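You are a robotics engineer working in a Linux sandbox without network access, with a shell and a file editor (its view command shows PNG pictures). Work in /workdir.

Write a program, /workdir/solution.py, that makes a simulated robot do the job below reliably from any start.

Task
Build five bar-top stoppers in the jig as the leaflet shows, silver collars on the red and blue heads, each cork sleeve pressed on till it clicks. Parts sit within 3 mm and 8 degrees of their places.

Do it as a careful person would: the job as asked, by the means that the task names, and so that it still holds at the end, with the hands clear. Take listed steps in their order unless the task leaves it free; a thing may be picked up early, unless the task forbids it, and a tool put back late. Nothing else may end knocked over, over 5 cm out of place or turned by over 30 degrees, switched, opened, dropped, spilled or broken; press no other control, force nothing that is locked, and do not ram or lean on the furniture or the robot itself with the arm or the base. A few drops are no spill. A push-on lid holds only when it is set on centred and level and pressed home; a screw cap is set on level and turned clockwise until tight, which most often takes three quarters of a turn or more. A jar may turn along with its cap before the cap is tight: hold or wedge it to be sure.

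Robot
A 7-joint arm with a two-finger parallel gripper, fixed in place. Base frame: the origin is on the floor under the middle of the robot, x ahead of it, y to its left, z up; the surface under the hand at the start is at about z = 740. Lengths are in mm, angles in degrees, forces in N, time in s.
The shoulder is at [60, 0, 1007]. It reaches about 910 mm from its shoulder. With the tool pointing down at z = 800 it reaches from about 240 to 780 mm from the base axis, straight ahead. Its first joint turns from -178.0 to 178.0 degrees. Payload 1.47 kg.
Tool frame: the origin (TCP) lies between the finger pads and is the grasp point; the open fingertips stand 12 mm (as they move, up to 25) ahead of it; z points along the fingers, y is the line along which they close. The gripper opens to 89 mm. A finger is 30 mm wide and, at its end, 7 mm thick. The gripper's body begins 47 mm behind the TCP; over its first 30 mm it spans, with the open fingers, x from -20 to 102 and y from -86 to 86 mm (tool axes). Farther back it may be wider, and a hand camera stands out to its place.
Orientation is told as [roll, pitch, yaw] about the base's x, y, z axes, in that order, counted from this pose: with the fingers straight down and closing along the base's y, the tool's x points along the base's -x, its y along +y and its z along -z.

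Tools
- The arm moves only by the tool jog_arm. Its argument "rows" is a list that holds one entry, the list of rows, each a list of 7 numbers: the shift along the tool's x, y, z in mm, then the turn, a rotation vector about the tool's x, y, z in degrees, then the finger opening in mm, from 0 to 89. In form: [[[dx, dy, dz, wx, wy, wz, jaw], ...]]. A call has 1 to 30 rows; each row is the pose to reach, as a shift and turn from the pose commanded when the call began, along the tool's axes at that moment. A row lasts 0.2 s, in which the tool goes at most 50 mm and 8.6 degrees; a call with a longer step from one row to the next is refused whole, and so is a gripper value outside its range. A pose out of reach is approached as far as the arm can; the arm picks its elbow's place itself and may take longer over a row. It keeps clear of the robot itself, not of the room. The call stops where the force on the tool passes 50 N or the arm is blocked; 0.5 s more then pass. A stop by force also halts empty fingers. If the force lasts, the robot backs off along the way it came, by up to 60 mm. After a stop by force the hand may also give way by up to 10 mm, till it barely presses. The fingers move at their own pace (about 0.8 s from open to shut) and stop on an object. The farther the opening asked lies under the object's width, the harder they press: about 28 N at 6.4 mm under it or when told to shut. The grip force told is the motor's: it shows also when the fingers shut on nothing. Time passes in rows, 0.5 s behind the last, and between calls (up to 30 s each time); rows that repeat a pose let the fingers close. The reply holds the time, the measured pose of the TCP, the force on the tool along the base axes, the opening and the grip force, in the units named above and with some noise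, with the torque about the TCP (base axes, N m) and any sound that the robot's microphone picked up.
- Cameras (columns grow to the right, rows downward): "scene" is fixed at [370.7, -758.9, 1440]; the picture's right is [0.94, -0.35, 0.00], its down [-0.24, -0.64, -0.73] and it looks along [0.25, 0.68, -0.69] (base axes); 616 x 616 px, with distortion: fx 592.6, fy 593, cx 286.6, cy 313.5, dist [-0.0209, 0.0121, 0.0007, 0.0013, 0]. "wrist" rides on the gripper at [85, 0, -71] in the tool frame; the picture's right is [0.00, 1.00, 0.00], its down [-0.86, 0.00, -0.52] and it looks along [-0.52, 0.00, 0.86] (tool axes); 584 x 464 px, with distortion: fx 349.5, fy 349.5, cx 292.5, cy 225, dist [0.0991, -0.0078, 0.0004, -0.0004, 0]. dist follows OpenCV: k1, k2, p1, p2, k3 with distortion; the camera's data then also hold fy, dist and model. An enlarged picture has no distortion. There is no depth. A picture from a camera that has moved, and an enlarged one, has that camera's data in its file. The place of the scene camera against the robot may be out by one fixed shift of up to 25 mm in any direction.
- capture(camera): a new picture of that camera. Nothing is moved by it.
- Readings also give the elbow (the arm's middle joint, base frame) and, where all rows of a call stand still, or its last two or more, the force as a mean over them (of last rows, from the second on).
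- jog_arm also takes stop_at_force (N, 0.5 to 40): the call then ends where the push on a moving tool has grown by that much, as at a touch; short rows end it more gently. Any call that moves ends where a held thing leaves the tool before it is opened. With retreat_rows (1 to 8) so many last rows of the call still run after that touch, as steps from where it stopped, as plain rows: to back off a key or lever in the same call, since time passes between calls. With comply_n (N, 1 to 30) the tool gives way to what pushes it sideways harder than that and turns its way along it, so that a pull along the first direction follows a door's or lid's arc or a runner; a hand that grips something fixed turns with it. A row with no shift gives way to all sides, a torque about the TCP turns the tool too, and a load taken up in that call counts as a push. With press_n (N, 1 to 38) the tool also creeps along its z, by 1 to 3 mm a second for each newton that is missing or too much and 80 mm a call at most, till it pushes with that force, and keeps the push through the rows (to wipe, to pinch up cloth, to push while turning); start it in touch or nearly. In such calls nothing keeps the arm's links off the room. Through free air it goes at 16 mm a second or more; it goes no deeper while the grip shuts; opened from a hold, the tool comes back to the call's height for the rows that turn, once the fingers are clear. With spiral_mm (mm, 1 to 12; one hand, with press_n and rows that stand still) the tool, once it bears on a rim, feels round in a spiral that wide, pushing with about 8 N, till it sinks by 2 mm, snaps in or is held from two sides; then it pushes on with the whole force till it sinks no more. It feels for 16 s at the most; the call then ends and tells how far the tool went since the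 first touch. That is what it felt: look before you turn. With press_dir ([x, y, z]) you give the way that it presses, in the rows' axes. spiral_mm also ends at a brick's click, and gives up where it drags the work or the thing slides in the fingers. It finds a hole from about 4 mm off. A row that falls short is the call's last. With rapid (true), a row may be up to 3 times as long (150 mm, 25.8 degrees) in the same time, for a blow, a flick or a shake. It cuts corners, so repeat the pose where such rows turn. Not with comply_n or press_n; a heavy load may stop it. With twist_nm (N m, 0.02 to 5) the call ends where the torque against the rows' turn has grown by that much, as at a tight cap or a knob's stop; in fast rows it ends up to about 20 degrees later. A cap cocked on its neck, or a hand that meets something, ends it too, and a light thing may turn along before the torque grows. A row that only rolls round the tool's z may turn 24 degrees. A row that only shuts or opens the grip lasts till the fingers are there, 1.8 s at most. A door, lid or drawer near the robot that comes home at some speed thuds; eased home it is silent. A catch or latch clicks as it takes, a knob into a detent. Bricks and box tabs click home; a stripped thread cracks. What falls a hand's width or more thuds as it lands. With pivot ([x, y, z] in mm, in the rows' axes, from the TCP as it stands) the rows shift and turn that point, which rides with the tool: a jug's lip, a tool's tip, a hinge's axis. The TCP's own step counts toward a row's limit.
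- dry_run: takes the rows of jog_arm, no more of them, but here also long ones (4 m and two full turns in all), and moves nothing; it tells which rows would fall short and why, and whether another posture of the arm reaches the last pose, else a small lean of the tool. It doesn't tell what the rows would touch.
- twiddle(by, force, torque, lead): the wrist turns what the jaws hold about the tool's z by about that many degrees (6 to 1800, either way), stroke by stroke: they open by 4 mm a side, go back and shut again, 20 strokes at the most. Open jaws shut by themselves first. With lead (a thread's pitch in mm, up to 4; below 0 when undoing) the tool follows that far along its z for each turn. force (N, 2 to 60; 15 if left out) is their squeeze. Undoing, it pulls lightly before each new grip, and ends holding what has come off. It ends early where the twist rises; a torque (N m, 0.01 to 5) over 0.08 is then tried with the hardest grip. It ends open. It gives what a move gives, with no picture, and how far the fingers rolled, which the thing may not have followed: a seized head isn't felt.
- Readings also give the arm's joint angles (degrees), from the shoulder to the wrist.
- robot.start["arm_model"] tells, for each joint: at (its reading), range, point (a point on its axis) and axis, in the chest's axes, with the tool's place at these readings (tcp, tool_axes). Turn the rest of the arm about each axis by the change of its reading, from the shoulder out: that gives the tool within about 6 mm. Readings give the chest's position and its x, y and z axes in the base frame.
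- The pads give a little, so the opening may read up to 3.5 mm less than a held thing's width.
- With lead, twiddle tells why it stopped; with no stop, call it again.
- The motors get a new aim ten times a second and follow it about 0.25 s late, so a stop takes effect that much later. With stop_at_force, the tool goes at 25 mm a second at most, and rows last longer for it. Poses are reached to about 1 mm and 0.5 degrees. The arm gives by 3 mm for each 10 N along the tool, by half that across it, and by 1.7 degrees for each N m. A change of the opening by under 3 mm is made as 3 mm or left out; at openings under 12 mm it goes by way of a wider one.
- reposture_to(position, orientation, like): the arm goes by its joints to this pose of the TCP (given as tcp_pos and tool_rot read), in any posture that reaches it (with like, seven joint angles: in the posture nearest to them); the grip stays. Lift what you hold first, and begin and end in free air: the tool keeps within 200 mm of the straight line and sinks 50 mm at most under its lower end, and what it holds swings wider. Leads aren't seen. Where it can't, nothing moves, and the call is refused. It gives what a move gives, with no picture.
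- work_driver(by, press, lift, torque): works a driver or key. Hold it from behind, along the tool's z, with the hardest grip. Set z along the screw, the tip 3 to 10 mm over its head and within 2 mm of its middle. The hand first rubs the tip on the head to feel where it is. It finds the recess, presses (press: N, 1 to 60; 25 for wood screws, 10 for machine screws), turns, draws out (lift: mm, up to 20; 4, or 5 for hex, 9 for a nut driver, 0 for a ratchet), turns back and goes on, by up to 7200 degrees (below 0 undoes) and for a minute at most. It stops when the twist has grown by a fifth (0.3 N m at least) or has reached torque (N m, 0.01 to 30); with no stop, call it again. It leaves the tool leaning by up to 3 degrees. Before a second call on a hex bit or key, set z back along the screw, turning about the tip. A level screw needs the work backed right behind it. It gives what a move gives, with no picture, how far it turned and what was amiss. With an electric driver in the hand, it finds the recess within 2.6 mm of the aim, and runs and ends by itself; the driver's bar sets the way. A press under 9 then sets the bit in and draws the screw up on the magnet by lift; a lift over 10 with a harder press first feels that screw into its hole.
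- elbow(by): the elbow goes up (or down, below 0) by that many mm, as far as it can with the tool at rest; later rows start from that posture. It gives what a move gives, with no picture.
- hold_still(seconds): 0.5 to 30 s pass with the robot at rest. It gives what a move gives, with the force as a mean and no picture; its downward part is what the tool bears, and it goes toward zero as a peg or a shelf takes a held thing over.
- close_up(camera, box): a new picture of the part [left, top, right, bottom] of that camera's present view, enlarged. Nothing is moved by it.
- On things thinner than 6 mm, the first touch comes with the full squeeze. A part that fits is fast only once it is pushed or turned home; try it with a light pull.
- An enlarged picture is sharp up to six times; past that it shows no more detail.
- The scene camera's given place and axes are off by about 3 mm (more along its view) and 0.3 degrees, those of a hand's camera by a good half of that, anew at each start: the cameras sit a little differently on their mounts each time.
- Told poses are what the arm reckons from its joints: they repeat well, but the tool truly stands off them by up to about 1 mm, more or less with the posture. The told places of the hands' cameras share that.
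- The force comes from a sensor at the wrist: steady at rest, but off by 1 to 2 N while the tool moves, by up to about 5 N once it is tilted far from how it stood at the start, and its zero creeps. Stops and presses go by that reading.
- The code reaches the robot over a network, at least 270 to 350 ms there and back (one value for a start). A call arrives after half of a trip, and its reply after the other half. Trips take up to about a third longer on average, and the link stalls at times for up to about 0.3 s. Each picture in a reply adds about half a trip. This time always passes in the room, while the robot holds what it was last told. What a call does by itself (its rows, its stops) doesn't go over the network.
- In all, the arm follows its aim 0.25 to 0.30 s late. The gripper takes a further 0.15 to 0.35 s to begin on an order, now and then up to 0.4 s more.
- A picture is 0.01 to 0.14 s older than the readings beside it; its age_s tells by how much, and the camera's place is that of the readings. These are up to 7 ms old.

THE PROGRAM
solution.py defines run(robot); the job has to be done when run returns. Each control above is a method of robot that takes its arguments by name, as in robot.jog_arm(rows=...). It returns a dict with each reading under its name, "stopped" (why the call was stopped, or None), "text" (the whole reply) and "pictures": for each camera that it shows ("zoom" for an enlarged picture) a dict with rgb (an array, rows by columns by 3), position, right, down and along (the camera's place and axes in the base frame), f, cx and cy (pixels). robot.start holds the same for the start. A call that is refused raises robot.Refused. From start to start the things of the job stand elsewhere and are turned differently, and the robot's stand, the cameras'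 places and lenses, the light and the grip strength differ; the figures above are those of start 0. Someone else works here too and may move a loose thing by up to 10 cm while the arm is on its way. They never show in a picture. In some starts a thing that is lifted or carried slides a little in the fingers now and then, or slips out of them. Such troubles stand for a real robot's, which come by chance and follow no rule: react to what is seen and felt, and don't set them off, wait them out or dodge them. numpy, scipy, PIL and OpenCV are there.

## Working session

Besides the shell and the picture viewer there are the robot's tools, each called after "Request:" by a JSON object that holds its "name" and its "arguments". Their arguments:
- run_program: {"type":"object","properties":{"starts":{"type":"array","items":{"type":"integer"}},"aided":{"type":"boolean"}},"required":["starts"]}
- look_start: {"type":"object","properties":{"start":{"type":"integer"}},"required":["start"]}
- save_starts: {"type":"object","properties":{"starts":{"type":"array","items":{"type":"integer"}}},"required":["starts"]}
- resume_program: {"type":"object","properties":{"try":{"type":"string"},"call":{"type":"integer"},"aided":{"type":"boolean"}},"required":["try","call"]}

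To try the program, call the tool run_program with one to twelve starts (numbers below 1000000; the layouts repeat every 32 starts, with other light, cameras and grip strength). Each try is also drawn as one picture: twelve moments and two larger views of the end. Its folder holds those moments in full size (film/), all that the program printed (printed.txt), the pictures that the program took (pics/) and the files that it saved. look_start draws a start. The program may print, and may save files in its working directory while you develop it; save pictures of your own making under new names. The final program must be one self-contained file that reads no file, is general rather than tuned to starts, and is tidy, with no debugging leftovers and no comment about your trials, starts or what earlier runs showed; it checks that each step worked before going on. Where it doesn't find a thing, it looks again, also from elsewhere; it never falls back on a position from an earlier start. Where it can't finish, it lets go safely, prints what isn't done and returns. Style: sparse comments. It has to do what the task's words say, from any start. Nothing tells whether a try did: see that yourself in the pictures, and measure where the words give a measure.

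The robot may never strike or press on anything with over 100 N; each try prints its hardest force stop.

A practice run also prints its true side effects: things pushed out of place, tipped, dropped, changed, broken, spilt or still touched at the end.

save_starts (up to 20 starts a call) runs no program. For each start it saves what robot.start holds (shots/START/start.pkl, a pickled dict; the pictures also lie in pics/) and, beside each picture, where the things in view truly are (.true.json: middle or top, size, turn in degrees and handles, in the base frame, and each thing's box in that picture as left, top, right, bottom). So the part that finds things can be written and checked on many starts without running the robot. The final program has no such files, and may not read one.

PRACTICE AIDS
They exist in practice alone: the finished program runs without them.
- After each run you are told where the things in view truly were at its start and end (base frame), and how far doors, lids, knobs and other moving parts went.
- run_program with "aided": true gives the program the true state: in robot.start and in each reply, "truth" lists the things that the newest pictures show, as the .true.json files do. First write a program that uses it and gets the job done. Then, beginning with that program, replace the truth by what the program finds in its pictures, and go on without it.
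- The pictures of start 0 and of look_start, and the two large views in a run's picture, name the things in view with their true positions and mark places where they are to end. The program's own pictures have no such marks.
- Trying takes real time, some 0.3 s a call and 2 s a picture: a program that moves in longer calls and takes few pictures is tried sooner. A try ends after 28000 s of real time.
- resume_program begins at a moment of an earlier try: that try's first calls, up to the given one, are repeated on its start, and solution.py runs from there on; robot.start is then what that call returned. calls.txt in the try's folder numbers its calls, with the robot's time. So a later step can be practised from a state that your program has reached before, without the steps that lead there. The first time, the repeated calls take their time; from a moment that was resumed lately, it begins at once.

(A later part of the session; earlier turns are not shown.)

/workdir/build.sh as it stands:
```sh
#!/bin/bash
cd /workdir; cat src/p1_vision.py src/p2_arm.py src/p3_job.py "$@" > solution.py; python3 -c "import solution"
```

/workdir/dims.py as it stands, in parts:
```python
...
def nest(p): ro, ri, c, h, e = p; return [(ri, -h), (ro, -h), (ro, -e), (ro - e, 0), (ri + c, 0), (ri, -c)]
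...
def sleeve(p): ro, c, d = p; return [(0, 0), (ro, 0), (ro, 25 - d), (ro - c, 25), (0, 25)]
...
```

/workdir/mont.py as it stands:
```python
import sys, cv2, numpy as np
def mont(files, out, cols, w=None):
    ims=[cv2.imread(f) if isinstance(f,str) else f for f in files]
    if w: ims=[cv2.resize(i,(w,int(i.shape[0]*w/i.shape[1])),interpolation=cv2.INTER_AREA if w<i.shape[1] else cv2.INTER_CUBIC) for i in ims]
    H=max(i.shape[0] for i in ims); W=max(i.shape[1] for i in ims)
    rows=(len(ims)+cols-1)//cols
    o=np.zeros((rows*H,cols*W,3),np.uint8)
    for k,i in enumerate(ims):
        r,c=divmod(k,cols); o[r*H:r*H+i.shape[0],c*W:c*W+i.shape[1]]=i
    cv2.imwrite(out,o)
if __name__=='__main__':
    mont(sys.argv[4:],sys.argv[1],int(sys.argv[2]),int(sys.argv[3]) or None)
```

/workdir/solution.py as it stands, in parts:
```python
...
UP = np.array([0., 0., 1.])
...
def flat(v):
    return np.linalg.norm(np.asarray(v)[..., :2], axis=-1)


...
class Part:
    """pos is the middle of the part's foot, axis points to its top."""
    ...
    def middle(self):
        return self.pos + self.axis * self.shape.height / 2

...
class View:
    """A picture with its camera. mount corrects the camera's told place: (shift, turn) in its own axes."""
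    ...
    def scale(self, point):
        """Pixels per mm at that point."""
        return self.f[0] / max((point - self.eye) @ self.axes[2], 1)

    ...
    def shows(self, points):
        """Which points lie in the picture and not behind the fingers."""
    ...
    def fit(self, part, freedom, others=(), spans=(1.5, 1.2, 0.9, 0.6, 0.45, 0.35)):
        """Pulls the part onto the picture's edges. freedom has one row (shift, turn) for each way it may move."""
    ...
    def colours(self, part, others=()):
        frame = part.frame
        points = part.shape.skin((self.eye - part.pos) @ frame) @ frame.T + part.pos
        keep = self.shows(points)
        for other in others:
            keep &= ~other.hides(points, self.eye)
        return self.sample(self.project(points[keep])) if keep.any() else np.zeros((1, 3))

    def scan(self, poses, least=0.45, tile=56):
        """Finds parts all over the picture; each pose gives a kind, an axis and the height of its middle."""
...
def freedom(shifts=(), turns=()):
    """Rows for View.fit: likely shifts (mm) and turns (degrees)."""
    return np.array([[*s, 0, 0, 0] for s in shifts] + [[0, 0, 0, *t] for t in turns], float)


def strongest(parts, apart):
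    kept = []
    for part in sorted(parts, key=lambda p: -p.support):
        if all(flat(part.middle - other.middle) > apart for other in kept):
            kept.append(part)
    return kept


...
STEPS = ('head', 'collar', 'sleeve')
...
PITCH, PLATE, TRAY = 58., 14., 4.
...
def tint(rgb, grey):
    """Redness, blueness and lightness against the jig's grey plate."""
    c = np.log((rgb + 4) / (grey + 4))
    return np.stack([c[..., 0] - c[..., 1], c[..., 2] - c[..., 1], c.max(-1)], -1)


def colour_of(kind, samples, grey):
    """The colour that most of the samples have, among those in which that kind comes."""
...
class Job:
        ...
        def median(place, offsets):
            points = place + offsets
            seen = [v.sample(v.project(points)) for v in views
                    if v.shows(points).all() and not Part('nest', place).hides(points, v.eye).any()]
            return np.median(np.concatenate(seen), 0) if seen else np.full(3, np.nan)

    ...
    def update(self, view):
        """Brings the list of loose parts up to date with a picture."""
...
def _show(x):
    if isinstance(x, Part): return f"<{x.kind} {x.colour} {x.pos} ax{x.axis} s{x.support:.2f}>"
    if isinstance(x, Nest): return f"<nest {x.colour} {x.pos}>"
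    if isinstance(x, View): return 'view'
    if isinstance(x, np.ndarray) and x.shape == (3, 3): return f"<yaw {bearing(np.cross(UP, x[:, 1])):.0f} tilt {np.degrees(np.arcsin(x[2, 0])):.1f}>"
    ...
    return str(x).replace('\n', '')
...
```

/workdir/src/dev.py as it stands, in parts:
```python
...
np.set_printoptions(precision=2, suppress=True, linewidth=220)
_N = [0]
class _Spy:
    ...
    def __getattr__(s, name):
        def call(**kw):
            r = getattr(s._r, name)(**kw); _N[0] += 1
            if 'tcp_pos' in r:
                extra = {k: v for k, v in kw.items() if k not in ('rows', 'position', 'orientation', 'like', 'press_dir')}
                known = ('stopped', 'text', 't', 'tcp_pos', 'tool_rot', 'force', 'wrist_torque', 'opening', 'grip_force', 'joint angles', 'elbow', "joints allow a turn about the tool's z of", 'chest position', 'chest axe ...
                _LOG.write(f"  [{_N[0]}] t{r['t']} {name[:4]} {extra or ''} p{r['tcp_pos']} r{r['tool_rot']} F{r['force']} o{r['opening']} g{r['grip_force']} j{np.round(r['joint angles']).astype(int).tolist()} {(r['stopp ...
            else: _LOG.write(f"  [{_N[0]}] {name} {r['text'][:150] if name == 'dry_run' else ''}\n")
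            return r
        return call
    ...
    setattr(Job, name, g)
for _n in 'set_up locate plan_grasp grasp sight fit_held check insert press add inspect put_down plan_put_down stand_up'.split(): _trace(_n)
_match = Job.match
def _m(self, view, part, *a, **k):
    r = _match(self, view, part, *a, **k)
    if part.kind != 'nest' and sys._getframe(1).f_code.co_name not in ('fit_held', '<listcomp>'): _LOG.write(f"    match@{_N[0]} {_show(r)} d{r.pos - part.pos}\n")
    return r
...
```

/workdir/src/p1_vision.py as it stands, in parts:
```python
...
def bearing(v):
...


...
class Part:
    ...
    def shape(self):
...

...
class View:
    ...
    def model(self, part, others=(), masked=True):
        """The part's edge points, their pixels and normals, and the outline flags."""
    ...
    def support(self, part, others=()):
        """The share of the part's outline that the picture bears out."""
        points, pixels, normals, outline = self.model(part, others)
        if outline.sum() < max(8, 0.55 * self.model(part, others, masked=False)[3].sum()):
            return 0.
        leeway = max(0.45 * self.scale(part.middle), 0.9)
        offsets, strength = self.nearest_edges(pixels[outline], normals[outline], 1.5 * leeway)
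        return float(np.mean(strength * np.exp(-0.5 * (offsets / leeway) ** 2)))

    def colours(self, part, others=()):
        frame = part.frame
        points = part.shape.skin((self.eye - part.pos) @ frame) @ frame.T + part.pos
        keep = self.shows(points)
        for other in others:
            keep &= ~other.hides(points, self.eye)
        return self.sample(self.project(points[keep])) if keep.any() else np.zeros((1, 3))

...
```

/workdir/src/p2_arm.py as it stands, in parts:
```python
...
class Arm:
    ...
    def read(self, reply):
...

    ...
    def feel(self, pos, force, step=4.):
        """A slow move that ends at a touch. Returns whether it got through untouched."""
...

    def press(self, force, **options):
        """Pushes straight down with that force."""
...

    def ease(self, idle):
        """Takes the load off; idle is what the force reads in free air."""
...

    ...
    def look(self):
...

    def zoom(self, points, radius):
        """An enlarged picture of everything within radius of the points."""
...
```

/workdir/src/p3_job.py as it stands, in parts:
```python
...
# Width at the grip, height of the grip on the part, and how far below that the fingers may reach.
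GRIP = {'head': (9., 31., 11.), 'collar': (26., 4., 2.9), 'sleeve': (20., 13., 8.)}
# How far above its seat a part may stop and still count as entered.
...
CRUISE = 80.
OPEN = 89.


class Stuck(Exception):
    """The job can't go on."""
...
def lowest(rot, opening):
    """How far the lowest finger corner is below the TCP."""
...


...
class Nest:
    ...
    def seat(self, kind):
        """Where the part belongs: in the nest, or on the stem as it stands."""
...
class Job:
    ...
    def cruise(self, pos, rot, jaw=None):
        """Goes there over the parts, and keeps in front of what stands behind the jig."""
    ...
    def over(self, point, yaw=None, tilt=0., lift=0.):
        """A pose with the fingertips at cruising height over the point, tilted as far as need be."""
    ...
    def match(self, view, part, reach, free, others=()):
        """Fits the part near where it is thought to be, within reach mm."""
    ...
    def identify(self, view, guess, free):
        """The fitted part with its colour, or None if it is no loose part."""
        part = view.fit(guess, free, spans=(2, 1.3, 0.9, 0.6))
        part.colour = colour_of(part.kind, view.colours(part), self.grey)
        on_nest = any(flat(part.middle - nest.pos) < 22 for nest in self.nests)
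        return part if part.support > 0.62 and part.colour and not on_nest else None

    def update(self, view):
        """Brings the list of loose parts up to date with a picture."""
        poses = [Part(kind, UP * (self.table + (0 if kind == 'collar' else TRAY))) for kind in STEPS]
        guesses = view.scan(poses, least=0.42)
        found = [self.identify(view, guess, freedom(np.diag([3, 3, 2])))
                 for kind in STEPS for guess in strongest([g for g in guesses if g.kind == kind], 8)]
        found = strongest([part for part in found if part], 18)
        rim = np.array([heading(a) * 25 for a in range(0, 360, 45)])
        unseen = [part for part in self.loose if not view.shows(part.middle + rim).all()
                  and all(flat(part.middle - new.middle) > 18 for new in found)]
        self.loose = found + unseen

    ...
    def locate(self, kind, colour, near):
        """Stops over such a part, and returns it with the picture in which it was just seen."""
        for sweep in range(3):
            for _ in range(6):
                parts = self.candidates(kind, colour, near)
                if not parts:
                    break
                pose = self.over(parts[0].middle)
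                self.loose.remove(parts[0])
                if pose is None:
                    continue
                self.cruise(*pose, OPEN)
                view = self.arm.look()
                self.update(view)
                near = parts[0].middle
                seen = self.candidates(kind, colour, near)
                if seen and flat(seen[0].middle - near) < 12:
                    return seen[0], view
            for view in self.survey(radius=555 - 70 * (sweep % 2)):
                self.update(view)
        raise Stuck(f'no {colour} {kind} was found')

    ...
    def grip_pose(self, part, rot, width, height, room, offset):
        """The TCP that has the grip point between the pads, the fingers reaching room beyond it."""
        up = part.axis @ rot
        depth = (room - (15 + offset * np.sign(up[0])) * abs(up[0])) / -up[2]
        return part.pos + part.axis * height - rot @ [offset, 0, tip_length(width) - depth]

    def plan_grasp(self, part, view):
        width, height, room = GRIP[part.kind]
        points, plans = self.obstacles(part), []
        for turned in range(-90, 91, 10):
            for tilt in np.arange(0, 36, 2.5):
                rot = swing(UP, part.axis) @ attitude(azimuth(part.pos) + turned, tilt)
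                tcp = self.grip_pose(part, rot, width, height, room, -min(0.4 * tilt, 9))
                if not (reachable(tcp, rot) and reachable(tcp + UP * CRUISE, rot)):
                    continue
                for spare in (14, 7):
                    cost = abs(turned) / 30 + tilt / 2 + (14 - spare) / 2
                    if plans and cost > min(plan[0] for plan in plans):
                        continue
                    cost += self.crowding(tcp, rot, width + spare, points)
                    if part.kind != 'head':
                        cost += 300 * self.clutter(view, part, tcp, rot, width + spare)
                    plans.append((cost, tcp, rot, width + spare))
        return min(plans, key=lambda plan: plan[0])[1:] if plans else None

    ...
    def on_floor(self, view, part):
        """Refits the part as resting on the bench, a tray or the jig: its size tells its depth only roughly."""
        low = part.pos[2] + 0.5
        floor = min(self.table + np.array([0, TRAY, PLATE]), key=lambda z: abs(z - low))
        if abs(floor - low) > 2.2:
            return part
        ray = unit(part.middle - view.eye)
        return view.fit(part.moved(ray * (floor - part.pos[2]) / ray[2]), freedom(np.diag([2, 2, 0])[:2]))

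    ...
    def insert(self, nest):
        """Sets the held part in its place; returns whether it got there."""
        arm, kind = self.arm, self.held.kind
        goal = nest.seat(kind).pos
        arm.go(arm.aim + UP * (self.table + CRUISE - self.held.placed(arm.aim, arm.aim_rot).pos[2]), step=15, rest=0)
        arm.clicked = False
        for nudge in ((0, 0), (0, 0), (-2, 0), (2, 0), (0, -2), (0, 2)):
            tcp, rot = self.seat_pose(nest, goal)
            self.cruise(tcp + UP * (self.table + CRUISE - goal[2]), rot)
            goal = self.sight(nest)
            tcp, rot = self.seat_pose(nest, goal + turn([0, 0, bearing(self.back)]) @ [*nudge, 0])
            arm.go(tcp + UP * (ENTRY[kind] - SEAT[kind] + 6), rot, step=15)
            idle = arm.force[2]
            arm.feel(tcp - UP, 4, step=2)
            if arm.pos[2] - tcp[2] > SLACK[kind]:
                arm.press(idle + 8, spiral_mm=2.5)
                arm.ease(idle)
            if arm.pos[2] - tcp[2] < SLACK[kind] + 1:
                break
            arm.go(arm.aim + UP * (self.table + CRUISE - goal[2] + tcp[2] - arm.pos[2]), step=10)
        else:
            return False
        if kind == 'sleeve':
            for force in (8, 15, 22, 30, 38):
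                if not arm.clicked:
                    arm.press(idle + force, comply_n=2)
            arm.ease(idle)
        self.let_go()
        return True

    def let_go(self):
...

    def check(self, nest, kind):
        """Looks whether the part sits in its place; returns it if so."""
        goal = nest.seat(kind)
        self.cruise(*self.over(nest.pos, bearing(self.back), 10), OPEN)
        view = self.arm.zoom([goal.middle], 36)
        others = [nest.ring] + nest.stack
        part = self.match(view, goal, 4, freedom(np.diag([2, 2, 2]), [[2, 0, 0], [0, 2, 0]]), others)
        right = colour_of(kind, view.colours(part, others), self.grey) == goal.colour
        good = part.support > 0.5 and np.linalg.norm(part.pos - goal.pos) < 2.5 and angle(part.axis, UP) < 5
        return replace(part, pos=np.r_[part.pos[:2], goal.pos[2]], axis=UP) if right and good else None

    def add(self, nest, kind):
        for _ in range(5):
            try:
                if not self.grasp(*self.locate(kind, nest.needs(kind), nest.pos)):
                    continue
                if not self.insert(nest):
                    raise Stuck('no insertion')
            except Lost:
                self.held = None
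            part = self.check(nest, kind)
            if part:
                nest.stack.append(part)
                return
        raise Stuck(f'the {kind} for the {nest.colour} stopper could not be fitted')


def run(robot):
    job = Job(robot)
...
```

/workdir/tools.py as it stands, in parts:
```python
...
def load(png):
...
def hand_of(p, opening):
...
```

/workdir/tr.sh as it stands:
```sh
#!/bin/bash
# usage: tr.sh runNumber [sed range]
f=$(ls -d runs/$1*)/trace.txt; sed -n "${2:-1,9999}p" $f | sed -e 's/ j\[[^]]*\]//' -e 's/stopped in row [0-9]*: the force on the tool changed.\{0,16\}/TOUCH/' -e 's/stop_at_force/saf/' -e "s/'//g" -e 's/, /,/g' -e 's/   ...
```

View /workdir/runs/012_start2/film.png

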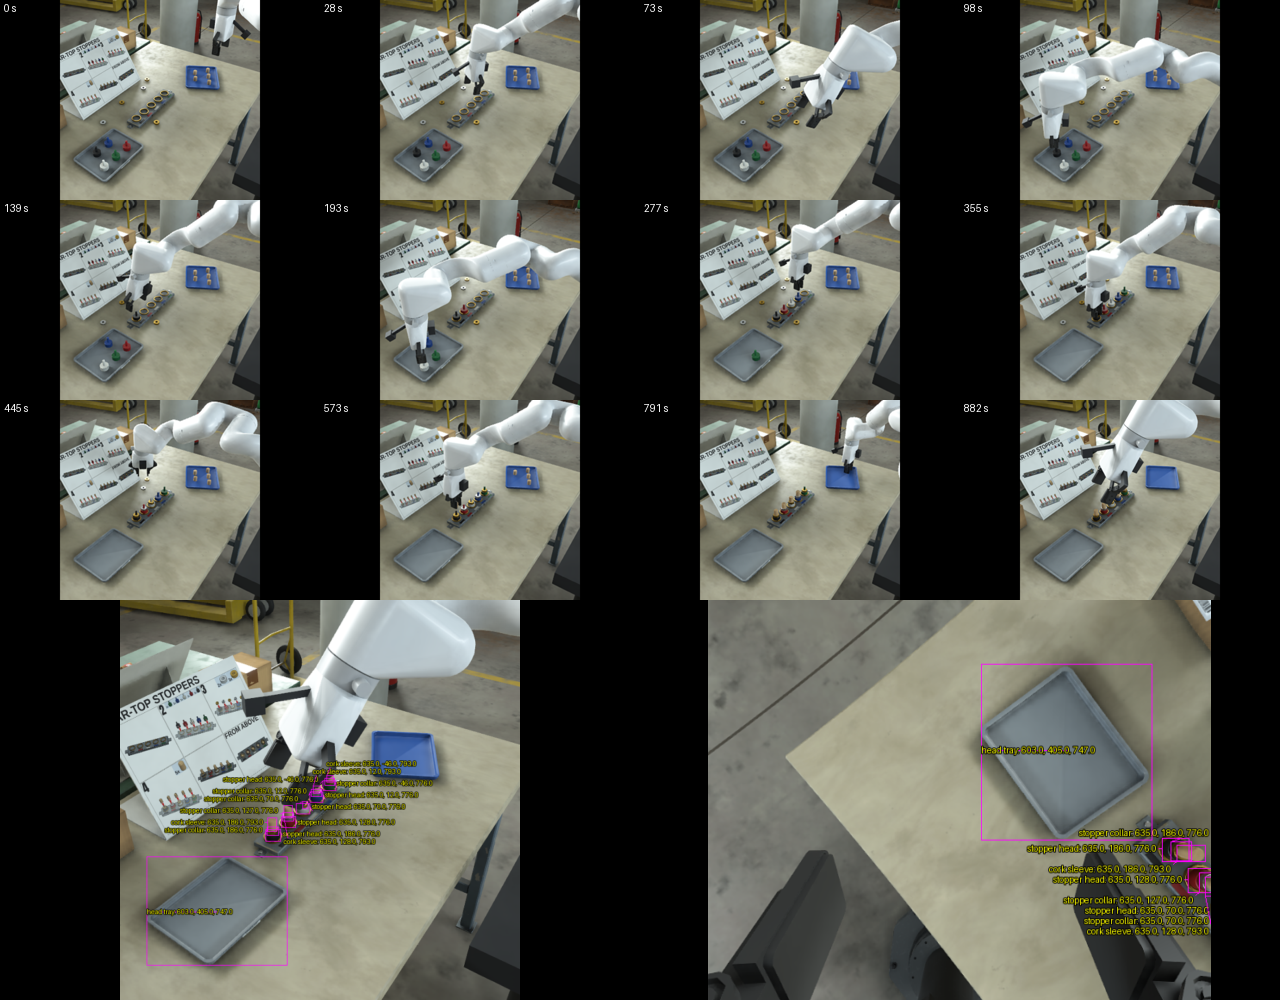

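```bash
cd /workdir && tail -42 runs/012_start0/trace.txt | head -9 | cut -c1-150; ls runs/012_start0/pics/*wrist.png | tail -19 | tr '\n' ' '; cat > t_b.py <<'EOF'
from tools import *
from solution import *
import sys
mount=np.array([0.94,-1.36,0.12,0.1,-0.06,-0.13]); grey=np.array([56.68,53.37,48.57])
for f in sorted(glob.glob('runs/012_start0/pics/*wrist.png')):
    p=load(f); v=View(p,mount,hand_of(p,89))
    g=Part('head',[667.3,295.8,744])
    if not v.shows(g.middle[None]).all(): continue
    r=v.fit(g,freedom(np.diag([3,3,2])),spans=(2,1.3,.9,.6))
    sc=[x for x in v.scan([Part('head',[0,0,744])],least=0.3) if flat(x.pos-g.pos)<6]
    print(f[-14:], r.pos, round(r.support,2), colour_of('head',v.colours(r),grey), [round(float(x.support),2) for x in sc], np.median(tint(v.colours(r),grey),0), round(v.scale(g.middle),2))
EOF
python3 t_b.py
```

```text
  [94] capture 
  [95] t206.2 jog_  p[634.6, 295.1, 959.8] r[0.0, 0.0, -154.0] F[0.8, 0.0, 0.6] o89.0 g0.0 j[3, 44, 42, 65, -28, 81, 15]  
  [96] t208.5 repo  p[508.4, 325.4, 1040.3] r[-0.1, 31.0, -144.1] F[0.6, -0.5, 0.7] o89.0 g0.0 j[34, -6, 2, 124, 1, 31, 0]  
  [97] capture 
  [98] t212.0 repo  p[598.2, 135.4, 1040.0] r[-0.1, 30.8, -165.9] F[1.1, -0.1, 1.1] o89.0 g0.0 j[13, -6, 1, 123, 0, 32, 0]  
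  [99] capture 
  [100] t214.7 repo  p[609.3, -76.9, 1040.0] r[-0.1, 31.2, 172.0] F[1.0, -0.2, 1.3] o89.0 g0.0 j[-6, -6, -2, 124, 0, 31, 0]  
  [101] capture 
  [102] t217.5 repo  p[539.9, -277.5, 1039.5] r[0.1, 31.2, 150.2] F[1.6, -0.4, 1.6] o89.0 g0.0 j[-28, -6, -2, 124, 0, 31, 0]  
runs/012_start0/pics/117_wrist.png runs/012_start0/pics/121_wrist.png runs/012_start0/pics/123_wrist.png runs/012_start0/pics/125_wrist.png runs/012_start0/pics/128_wrist.png runs/012_start0/pics/130_wrist.png runs/012_start0/pics/133_wrist.png runs/012_start0/pics/136_wrist.png runs/012_start0/pics/138_wrist.png runs/012_start0/pics/141_wrist.png runs/012_start0/pics/143_wrist.png runs/012_start0/pics/145_wrist.png runs/012_start0/pics/148_wrist.png runs/012_start0/pics/151_wrist.png runs/012_start0/pics/153_wrist.png runs/012_start0/pics/155_wrist.png runs/012_start0/pics/158_wrist.png runs/012_start0/pics/160_wrist.png runs/012_start0/pics/162_wrist.png /000_wrist.png [667.38 294.61 742.93] 0.86 None [0.73] [ 0.02 -0.    0.32] 0.74
/002_wrist.png [667.26 295.06 743.31] 0.71 black [0.67] [ 0.06 -0.01 -0.46] 0.92
/005_wrist.png [667.34 295.74 742.89] 0.67 black [0.58] [ 0.04 -0.02 -0.65] 0.92
/025_wrist.png [667.07 294.68 743.19] 0.72 black [0.63] [ 0.06  0.   -0.63] 2.59
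/050_wrist.png [665.79 295.22 742.27] 0.85 black [0.48, 0.48] [ 0.03  0.02 -0.53] 1.97
/075_wrist.png [667.05 294.23 743.61] 0.73 black [0.54] [ 0.06 -0.01 -0.66] 2.58
/096_wrist.png [666.45 295.96 742.36] 0.73 black [0.43] [ 0.04  0.   -0.88] 2.52
/117_wrist.png [666.26 293.95 742.22] 0.77 black [0.54] [ 0.04  0.01 -0.66] 2.03
/121_wrist.png [667.41 295.   743.15] 0.78 black [0.67] [ 0.05 -0.02 -0.58] 0.92
/123_wrist.png [667.27 295.98 742.86] 0.69 black [0.51] [ 0.05 -0.01 -0.63] 0.92
/133_wrist.png [666.16 294.31 742.47] 0.78 black [0.56] [ 0.04  0.01 -0.66] 2.02
/136_wrist.png [667.6  295.3  743.45] 0.76 black [0.66] [ 0.04 -0.03 -0.32] 0.92
/138_wrist.png [667.86 296.02 743.09] 0.72 black [0.55] [ 0.05 -0.01 -0.57] 0.92
/148_wrist.png [666.56 293.99 742.66] 0.77 black [0.54] [ 0.04  0.01 -0.66] 2.03
/151_wrist.png [667.37 295.06 743.05] 0.79 black [0.68] [ 0.05 -0.01 -0.47] 0.92
/153_wrist.png [667.11 295.92 742.9 ] 0.7 black [0.51] [ 0.05 -0.01 -0.55] 0.92
```

```bash
cd /workdir && python3 mont.py o.png 2 440 runs/012_start1/pics/030_zoom.png runs/012_start1/pics/035_zoom.png
```

```text
(no output)
```

View /workdir/o.png

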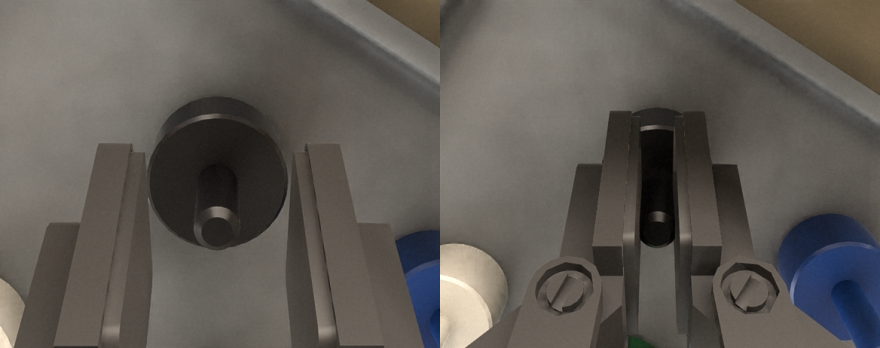

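```bash
cd /workdir && ./tr.sh 012_start0 | grep -B3 -A1 "\[94\]"; cat > t_b.py <<'EOF'
from tools import *
from solution import *
import solution
solution._LOG=open('/dev/null','w')
mount=np.array([0.94,-1.36,0.12,0.1,-0.06,-0.13]); grey=np.array([56.68,53.37,48.57])
J=Job.__new__(Job); J.grey=grey; J.table=739.85; J.nests=[]; J.loose=[]
for f in ('025','096','117','121'):
    p=load(f'runs/012_start0/pics/{f}_wrist.png'); v=View(p,mount,hand_of(p,89))
    poses = [Part(kind, UP * (J.table + (0 if kind == 'collar' else TRAY))) for kind in STEPS]
    G=v.scan(poses, least=0.42)
    for kind in STEPS:
      for g in strongest([g for g in G if g.kind == kind], 8):
        if flat(g.pos-[667,295,0])<40:
            r=v.fit(g,freedom(np.diag([3,3,2])),spans=(2,1.3,.9,.6)); print(f,kind,g.pos,round(float(g.support),2),r.pos,round(r.support,2),colour_of(kind,v.colours(r),grey))
    J.loose=[]; J.update(v); print([solution._show(x) for x in J.loose if x.kind=='head'])
EOF
python3 t_b.py
```

```text
check (<nest red [634.67 -22.85 753.83]>,head) -> <head red [635.01 -23.26 753.83] ax[0. 0. 1.] s0.86>
add (<nest red [634.67 -22.85 753.83]>,head) -> None
 [93] t203.1 jog_ p[666.5,295.7,844.9] r[0.0,0.0,-154.0] F[0.6,-0.4,0.5] o89.0 g0.0 
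 [94] capture 
 [95] t206.2 jog_ p[634.6,295.1,959.8] r[0.0,0.0,-154.0] F[0.8,0.0,0.6] o89.0 g0.0 
025 head [667.09 294.42 743.85] 0.63 [667.06 294.68 743.16] 0.72 black
025 sleeve [663.84 290.27 743.85] 0.43 [664.48 289.21 743.87] 0.53 None
025 sleeve [671.08 299.13 743.85] 0.42 [671.1  298.5  744.05] 0.49 None
['<head white [588.84 294.01 743.94] ax[0. 0. 1.] s0.85>', '<head red [637.66 179.27 743.39] ax[0. 0. 1.] s0.83>', '<head blue [692.36 235.66 744.15] ax[0. 0. 1.] s0.81>', '<head black [667.06 294.68 743.16] ax[0. 0. 1.] s0.72>', '<head green [612.86 236.48 742.81] ax[0. 0. 1.] s0.68>']
096 head [668.03 293.29 743.85] 0.43 [666.81 295.61 743.14] 0.7 black
['<head red [637.03 179.88 743.15] ax[0. 0. 1.] s0.84>', '<head black [666.81 295.61 743.14] ax[0. 0. 1.] s0.70>']
117 head [671.39 294.65 743.85] 0.54 [671.14 295.19 745.62] 0.45 black
117 collar [671.82 296.   739.85] 0.46 [671.62 295.78 738.99] 0.37 None
117 sleeve [668.19 289.3  743.85] 0.49 [669.08 288.83 742.78] 0.54 None
117 sleeve [666.07 299.27 743.85] 0.48 [666.02 299.91 745.67] 0.44 None
[]
121 head [667.31 294.61 743.85] 0.67 [667.45 295.01 743.01] 0.78 black
121 collar [671.98 289.54 739.85] 0.45 [671.97 289.35 739.99] 0.48 None
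121 sleeve [671.47 299.41 743.85] 0.53 [670.31 299.99 743.77] 0.61 None
121 sleeve [668.26 288.93 743.85] 0.5 [667.   288.68 743.49] 0.62 None
['<head black [667.45 295.01 743.01] ax[0. 0. 1.] s0.78>']
```

```bash
cd /workdir && nproc; for s in 0 1 2 3; do stat -c '%y %n' runs/012_start$s/solution.py runs/012_start$s/pics/000_wrist.png runs/012_start$s/trace.txt runs/012_start$s/film.png | cut -c12-19,36-; done; for s in 2 3; do echo start $s; grep "^held\|^fit_held" runs/012_start$s/trace.txt | awk 'NR%5==1 || NR%5==3 || NR%5==4' | sed -e 's/fit_held (view) -> //' | cut -c1-75 | paste - - - | cut -c1-220 | head -16; done; grep -c spiral runs/012_start[023]/trace.txt
```

```text
2
04:00:44 runs/012_start0/solution.py
00:00:00 runs/012_start0/pics/000_wrist.png
04:03:58 runs/012_start0/trace.txt
00:00:00 runs/012_start0/film.png
04:00:44 runs/012_start1/solution.py
00:00:00 runs/012_start1/pics/000_wrist.png
04:02:12 runs/012_start1/trace.txt
00:00:00 runs/012_start1/film.png
04:00:44 runs/012_start2/solution.py
00:00:00 runs/012_start2/pics/000_wrist.png
04:13:16 runs/012_start2/trace.txt
00:00:00 runs/012_start2/film.png
04:00:44 runs/012_start3/solution.py
00:00:00 runs/012_start3/pics/000_wrist.png
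04:11:22 runs/012_start3/trace.txt
00:00:00 runs/012_start3/film.png
start 2
<head black [-4.67  0.03 45.34] ax[ 0.1   0.01 -0.99] s0.91>	held <head black [-4.57  0.12 45.47] ax[ 0.09 -0.   -1.  ] s0.83>	<head black [-4.56  0.11 45.17] ax[ 0.1   0.   -0.99] s0.90>
<head red [-0.1   0.32 45.55] ax[-0.  0. -1.] s0.92>	held <head red [ 0.3   0.32 44.86] ax[ 0. -0. -1.] s0.90>	<head red [ 0.49  0.13 44.27] ax[ 0.01  0.   -1.  ] s0.90>
<head white [ 0.07  0.16 44.59] ax[ 0.02 -0.01 -1.  ] s0.95>	held <head white [-0.16 -0.02 45.33] ax[ 0.  0. -1.] s0.87>	<head white [ 0.17  0.05 44.57] ax[ 0.01  0.01 -1.  ] s0.90>
<head blue [-0.2   0.08 44.34] ax[ 0.01  0.   -1.  ] s0.90>	held <head blue [-0.11  0.12 44.56] ax[ 0.  0. -1.] s0.88>	<head blue [-0.11  0.13 44.3 ] ax[ 0.01 -0.   -1.  ] s0.86>
<head green [-0.93  0.22 45.13] ax[ 0.  0. -1.] s0.87>	held <head green [-0.5   0.16 44.36] ax[ 0.01  0.   -1.  ] s0.86>	<head green [-0.52 -0.   44.13] ax[ 0.02  0.01 -1.  ] s0.94>
<collar gold [ 0.05  0.14 24.95] ax[ 0.01 -0.01 -1.  ] s0.94>	held <collar gold [-0.37  0.13 25.48] ax[ 0.01 -0.   -1.  ] s0.95>	<collar gold [-0.04  0.12 25.1 ] ax[ 0.01 -0.01 -1.  ] s0.94>
<collar silver [-9.32  0.09 27.12] ax[ 0.35  0.   -0.94] s0.94>	held <collar silver [-9.49  0.1  27.31] ax[ 0.34 -0.   -0.94] s0.95>	<collar silver [-9.5   0.08 27.42] ax[ 0.34 -0.   -0.94] s0.92>
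<collar gold [-10.62   0.11  27.77] ax[ 0.38 -0.   -0.92] s0.96>	held <collar gold [-10.88   0.11  28.06] ax[ 0.38 -0.   -0.92] s0.96>	<collar gold [-10.89   0.1   28.1 ] ax[ 0.38 -0.   -0.92] s0.94>
<collar silver [-8.66  0.13 27.28] ax[ 0.35 -0.   -0.94] s0.94>	held <collar silver [-9.02  0.13 27.73] ax[ 0.34 -0.   -0.94] s0.94>	<collar silver [-8.92  0.11 27.73] ax[ 0.34 -0.   -0.94] s0.93>
<collar gold [-10.49   0.14  27.96] ax[ 0.38 -0.01 -0.92] s0.95>	held <collar gold [-10.49   0.14  27.98] ax[ 0.38 -0.01 -0.93] s0.95>	<collar gold [-10.62   0.12  28.16] ax[ 0.38 -0.   -0.93] s0.93>
<sleeve cork [-0.66  0.06 30.36] ax[ 0.  0. -1.] s0.96>	held <sleeve cork [-0.16  0.08 29.77] ax[ 0.  0. -1.] s0.95>	<sleeve cork [-0.72  0.05 30.42] ax[ 0.  0. -1.] s0.97>
<sleeve cork [ 0.06  0.1  29.9 ] ax[-0.  0. -1.] s0.97>	held <sleeve cork [ 0.52  0.17 29.38] ax[ 0.  0. -1.] s0.96>	<sleeve cork [ 0.    0.1  29.99] ax[-0.  0. -1.] s0.96>
<sleeve cork [-0.66  0.08 30.82] ax[-0.02 -0.   -1.  ] s0.96>	held <sleeve cork [-0.02  0.09 29.87] ax[ 0. -0. -1.] s0.94>	<sleeve cork [-0.74  0.11 30.96] ax[-0.02 -0.   -1.  ] s0.97>
<sleeve cork [-0.91  0.11 30.26] ax[ 0.  0. -1.] s0.97>	held <sleeve cork [-0.34  0.17 29.58] ax[ 0.01  0.   -1.  ] s0.95>	<sleeve cork [-0.95  0.15 30.32] ax[ 0.  0. -1.] s0.96>
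<sleeve cork [-0.09  0.12 30.35] ax[ 0.  0. -1.] s0.97>	held <sleeve cork [ 0.47  0.22 29.77] ax[ 0. -0. -1.] s0.95>	<sleeve cork [-0.08  0.1  30.39] ax[ 0.  0. -1.] s0.95>
start 3
<head black [-0.3   0.06 45.02] ax[ 0.01  0.01 -1.  ] s0.91>	held <head black [ 0.07  0.17 44.62] ax[ 0. -0. -1.] s0.88>	<head black [ 0.2   0.14 44.11] ax[ 0.02  0.   -1.  ] s0.90>
<head red [ 0.27  0.12 44.99] ax[ 0.01  0.01 -1.  ] s0.93>	held <head red [ 0.37  0.18 45.  ] ax[-0.  0. -1.] s0.92>	<head red [ 0.41  0.04 44.61] ax[ 0.01  0.01 -1.  ] s0.95>
<head white [ 0.83  0.04 43.68] ax[ 0.01  0.01 -1.  ] s0.93>	held <head white [ 0.5   0.14 44.54] ax[-0.  0. -1.] s0.93>	<head white [ 0.73  0.05 43.89] ax[ 0.01  0.01 -1.  ] s0.92>
<head blue [ 0.63  0.21 44.16] ax[ 0.02  0.   -1.  ] s0.91>	held <head blue [ 0.62  0.24 44.69] ax[-0. -0. -1.] s0.90>	<head blue [ 0.51  0.17 44.41] ax[ 0.01  0.   -1.  ] s0.89>
<head green [-0.44  0.21 45.51] ax[-0.  0. -1.] s0.88>	held <head green [ 0.04  0.23 44.87] ax[-0. -0. -1.] s0.87>	<head green [ 0.02  0.04 44.6 ] ax[ 0.01  0.01 -1.  ] s0.92>
<collar gold [-9.95  0.01 27.59] ax[ 0.34  0.01 -0.94] s0.94>	held <collar gold [-10.14   0.02  27.81] ax[ 0.34  0.   -0.94] s0.94>	<collar gold [-10.22   0.    27.96] ax[ 0.34  0.   -0.94] s0.92>
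<collar silver [-10.96   0.04  27.5 ] ax[ 0.39  0.   -0.92] s0.96>	held <collar silver [-11.17   0.05  27.74] ax[ 0.39  0.   -0.92] s0.96>	<collar silver [-11.29   0.02  28.  ] ax[ 0.39  0.   -0.92] s0.93>
<collar gold [ 0.71  0.15 25.29] ax[ 0. -0. -1.] s0.93>	held <collar gold [ 0.12  0.1  26.04] ax[-0.  0. -1.] s0.92>	<collar gold [ 0.5   0.13 25.52] ax[ 0.01 -0.   -1.  ] s0.93>
<collar silver [ 1.16  0.15 25.23] ax[ 0. -0. -1.] s0.88>	held <collar silver [ 0.54  0.11 26.05] ax[-0.  0. -1.] s0.87>	<collar silver [ 0.87  0.13 25.57] ax[ 0.01 -0.   -1.  ] s0.88>
<collar gold [-10.39   0.02  27.63] ax[ 0.38  0.   -0.92] s0.94>	held <collar gold [-10.79   0.03  28.11] ax[ 0.38  0.   -0.92] s0.95>	<collar gold [-10.73   0.03  28.1 ] ax[ 0.38  0.   -0.93] s0.94>
<sleeve cork [-0.35  0.05 30.51] ax[-0.02  0.   -1.  ] s0.96>	held <sleeve cork [-0.03  0.05 29.96] ax[-0.  0. -1.] s0.95>	<sleeve cork [-0.41  0.06 30.57] ax[-0.01  0.   -1.  ] s0.93>
<sleeve cork [-0.48  0.09 30.48] ax[-0.01 -0.   -1.  ] s0.96>	held <sleeve cork [ 0.02  0.09 29.73] ax[ 0. -0. -1.] s0.94>	<sleeve cork [-0.58  0.11 30.63] ax[-0.01 -0.   -1.  ] s0.97>
<sleeve cork [-1.03  0.08 30.31] ax[-0.01  0.   -1.  ] s0.97>	held <sleeve cork [-0.58  0.17 29.76] ax[-0.  0. -1.] s0.96>	<sleeve cork [-1.05  0.14 30.29] ax[-0.  0. -1.] s0.95>
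<sleeve cork [-0.05  0.14 30.49] ax[-0.  0. -1.] s0.95>	held <sleeve cork [ 0.36  0.19 29.96] ax[-0.  0. -1.] s0.95>	<sleeve cork [-0.09  0.17 30.54] ax[-0. -0. -1.] s0.96>
<sleeve cork [-0.01  0.14 30.63] ax[ 0. -0. -1.] s0.96>	held <sleeve cork [ 0.34  0.19 30.23] ax[ 0. -0. -1.] s0.95>	<sleeve cork [-0.1   0.17 30.78] ax[ 0. -0. -1.] s0.95>
runs/012_start0/trace.txt:2
runs/012_start2/trace.txt:10
runs/012_start3/trace.txt:6
```

```bash
cd /workdir && ./tr.sh 012_start2 '428,436' | cut -c1-150; ./tr.sh 012_start2 '466,474' | cut -c1-150; python3 - <<'EOF'
s=open('src/p1_vision.py').read()
s=s.replace('''        if outline.sum() < max(8, 0.55 * self.model(part, others, masked=False)[3].sum()):
            return 0.''','''        if outline.sum() < 8:
            return 0.''')
s=s.replace('''    def colours(self, part''','''    def share_shown(self, part):
        return self.model(part)[3].sum() / self.model(part, masked=False)[3].sum()

    def colours(self, part''')
open('src/p1_vision.py','w').write(s)

s=open('src/p3_job.py').read()
s=s.replace('''        part = view.fit(guess, free, spans=(2, 1.3, 0.9, 0.6))
''','''        part = self.match(view, guess, 7, free)
''')
s=s.replace("if part.support > 0.62 and part.colour and not on_nest else None","if part.support > 0.6 and part.colour and not on_nest and view.share_shown(part) > 0.55 else None")
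s=s.replace('''        guesses = view.scan(poses, least=0.42)
''','''        guesses = view.scan(poses, least=0.4) + [part for part in self.loose if view.shows(part.middle[None])[0]]
''')
s=s.replace('''                pose = self.over(parts[0].middle)
                self.loose.remove(parts[0])
                if pose is None:
                    continue
                self.cruise(*pose, OPEN)
                view = self.arm.look()
                self.update(view)
''','''                pose = self.over(parts[0].middle)
                if pose is None:
                    self.loose.remove(parts[0])
                    continue
                self.cruise(*pose, OPEN)
                view = self.arm.look()
                self.update(view)
''')
s=s.replace("-min(0.4 * tilt, 9))","min(0.3 * tilt, 6) if part.kind == 'head' else -min(0.4 * tilt, 9))")
s=s.replace('''        depth = (room - (15 + offset * np.sign(up[0])) * abs(up[0])) / -up[2]''','''        depth = (room - min(15 + offset * np.sign(up[0]), 18) * abs(up[0])) / -up[2]''')
s=s.replace("'sleeve': (20., 13., 8.)","'sleeve': (20., 14., 7.)")
a=s.index('    def check'); b=s.index('    def add')
s=s[:a]+'''    def check(self, nest, kind):
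        """Looks whether the part sits in its place; returns it if so."""
        goal, below = nest.seat(kind), [nest.ring] + nest.stack
        self.cruise(*self.over(nest.pos, bearing(self.back)), OPEN)
        view = self.arm.zoom([goal.middle], 36)
        part = self.match(view, goal, 4, LEVEL, below)
        ring = self.match(view, nest.ring, 3, LEVEL, nest.stack + [part])
        centre = ring.pos if ring.support > 0.55 else nest.pos
        right = colour_of(kind, view.colours(part, below), self.grey) == goal.colour
        return part if right and part.support > 0.5 and flat(part.pos - centre) < 1.8 else None

'''+s[b:]
s=s.replace("freedom(np.diag([2, 2, 0])[:2])","LEVEL")
s=s.replace("OPEN = 89.\n","OPEN = 89.\nLEVEL = freedom([[2, 0, 0], [0, 2, 0]])\n")
s=s.replace('''            for force in (8, 15, 22, 30, 38):
                if not arm.clicked:
                    arm.press(idle + force, comply_n=2)
            arm.ease(idle)
        self.let_go()
        return True
''','''            self.press_home(idle, tcp[2] - 4)
        self.let_go()
        return True

    def press_home(self, idle, lowest_tcp):
        """Presses harder and harder till the sleeve clicks."""
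        arm = self.arm
        for force in (8, 15, 22, 30, 38):
            if not arm.clicked and arm.pos[2] > lowest_tcp:
                arm.press(idle + force, comply_n=2)
        arm.ease(idle)

    def push_top(self, sleeve):
        """Presses on the sleeve's top with the shut fingertips."""
        arm = self.arm
        tcp, rot = self.over(sleeve.pos, bearing(self.back))
        self.cruise(tcp, rot, 0)
        tcp[2] = sleeve.pos[2] + sleeve.shape.height + lowest(rot, 0)
        idle = arm.force[2]
        arm.feel(tcp - 3 * UP, 4, step=2)
        self.press_home(idle, tcp[2] - 4)
''')
s=s.replace('''            part = self.check(nest, kind)
            if part:
''','''            part = self.check(nest, kind)
            if part and kind == 'sleeve' and not self.arm.clicked:
                self.push_top(part)
                part = self.check(nest, kind)
                if not self.arm.clicked:
                    raise Stuck('no click')
            if part:
''')
open('src/p3_job.py','w').write(s)

s=open('src/dev.py').read()
s=s.replace("""            else: _LOG.write(f"  [{_N[0]}] {name} {r['text'][:150] if name == 'dry_run' else ''}\\n")""","""            else:
                near = ''
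                if name == 'close_up' and r.get('truth'):
                    T = r['truth']['things'] if isinstance(r['truth'], dict) else r['truth']
                    T = [t for t in T if t['name'].split()[-1] in STEPS and 'centre' in t]
                    if T:
                        t = min(T, key=lambda t: np.linalg.norm(np.array(t['centre']) - _P[0] + [0, 0, 20]))
                        near = f"true {t['name'].split()[-1]} {t['centre']} tilt {t.get('tilt')}"
                _LOG.write(f"  [{_N[0]}] {name} {r['text'][:150] if name == 'dry_run' else near}\\n")
            if 'tcp_pos' in r: _P[0] = np.array(r['tcp_pos'])""").replace("_N = [0]","_N = [0]; _P = [0]")
s=s.replace("check insert press add","check insert push_top add")
s=s.replace("('fit_held', '<listcomp>')","('fit_held', '<listcomp>', 'identify')")
open('src/dev.py','w').write(s)
EOF
./build.sh src/dev.py && time python3 t_b.py | grep "^\["
```

```text
 [258] t577.2 jog_ {saf: 4} p[634.2,185.7,824.8] r[-0.2,0.2,-179.8] F[-0.2,-0.3,-0.6] o20.0 g22.2 stopped in row 7: TOUCH 
 [259] t595.4 jog_ {press_n: 7.5,spiral_mm: 2.5} p[633.1,184.9,810.5] r[-0.4,0.9,-179.9] F[3.0,3.3,6.3] o20.0 g22.3 {mean force: [-0.89,0.16,6.44],the
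 [260] t598.3 jog_ {press_n: 1.5,comply_n: 2} p[633.4,185.5,810.6] r[0.0,0.3,180.0] F[0.9,0.6,2.4] o20.0 g22.0 {mean force: [2.25,1.58,2.49]}
 [261] t601.1 jog_ {press_n: 7.5,comply_n: 2} p[633.8,185.5,810.3] r[0.0,0.5,180.0] F[-0.5,0.1,7.9] o20.0 g21.8 {mean force: [-0.36,0.25,6.92]}
 [262] t603.9 jog_ {press_n: 14.5,comply_n: 2} p[633.9,185.8,810.0] r[-0.1,0.8,179.9] F[-0.7,-0.3,14.3] o20.0 g22.4 {mean force: [-1.82,-0.24,13.56]}
 [263] t606.8 jog_ {press_n: 21.5,comply_n: 2} p[634.5,186.1,804.4] r[-0.1,1.0,179.9] F[-1.6,-0.9,19.9] o20.0 g22.1 {mean force: [-2.03,-0.53,18.64],h
 [264] t609.6 jog_ {press_n: 1.5,comply_n: 2} p[633.4,185.9,804.5] r[-0.3,1.2,179.9] F[1.9,-0.1,2.3] o20.0 g21.6 {mean force: [2.6,0.43,4.07]}
 [265] t611.4 jog_ p[632.4,185.5,803.1] r[-0.7,0.9,179.9] F[-0.1,-0.5,-0.6] o29.1 g0.1 
insert (<nest black [634.34 186.48 753.59]>) -> True
held <sleeve cork [ 0.53 0.18 29.38] ax[ 0. 0. -1.] s0.96>
 [281] t641.2 jog_ p[632.8,128.2,832.9] r[0.0,-0.1,-180.0] F[-0.1,-0.5,-0.5] o19.5 g21.7 
 [282] t644.8 jog_ {saf: 4} p[633.1,128.4,810.4] r[0.0,-0.1,-180.0] F[-0.7,-0.8,2.6] o19.5 g22.1 
 [283] t647.6 jog_ {press_n: 7.5,comply_n: 2} p[633.3,128.3,810.2] r[0.0,0.1,-180.0] F[-1.7,-1.5,7.1] o19.5 g21.9 {mean force: [-2.21,-1.5,6.91]}
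 [284] t650.5 jog_ {press_n: 14.5,comply_n: 2} p[633.2,128.2,809.9] r[-0.1,0.7,-180.0] F[-1.0,-1.1,13.8] o19.5 g21.9 {mean force: [-2.25,-1.32,13.08]}
 [285] t653.3 jog_ {press_n: 21.5,comply_n: 2} p[633.8,128.0,806.6] r[-0.2,1.2,-180.0] F[-1.5,-1.5,20.2] o19.5 g20.8 {mean force: [-2.53,-1.36,19.45]}
 [286] t656.1 jog_ {press_n: 29.5,comply_n: 2} p[633.7,128.1,804.1] r[-0.2,1.5,-180.0] F[-2.4,-1.6,29.9] o19.2 g21.4 {mean force: [-2.08,-1.29,27.45],
 [287] t659.0 jog_ {press_n: 1.5,comply_n: 2} p[632.0,127.6,804.9] r[-0.5,1.6,180.0] F[2.2,0.0,2.4] o19.2 g20.7 {mean force: [3.85,0.39,5.62]}
 [288] t660.8 jog_ p[630.5,127.4,803.7] r[-0.6,1.7,180.0] F[-0.2,-0.9,2.6] o28.9 g0.0 
['<head white [588.84 294.01 743.93] ax[0. 0. 1.] s0.85>', '<head red [637.65 179.22 743.33] ax[0. 0. 1.] s0.83>', '<head blue [692.36 235.66 744.16] ax[0. 0. 1.] s0.80>', '<head black [667.07 294.68 743.18] ax[0. 0. 1.] s0.72>', '<head green [612.74 236.41 742.55] ax[0. 0. 1.] s0.68>']
['<head red [637.01 179.88 743.12] ax[0. 0. 1.] s0.84>', '<head black [666.47 295.93 742.4 ] ax[0. 0. 1.] s0.74>']
['<head black [666.28 293.96 742.26] ax[0. 0. 1.] s0.77>']
['<head black [667.4  295.   743.13] ax[0. 0. 1.] s0.78>']
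real	0m2.667s
user	0m2.759s
sys	0m0.100s
```

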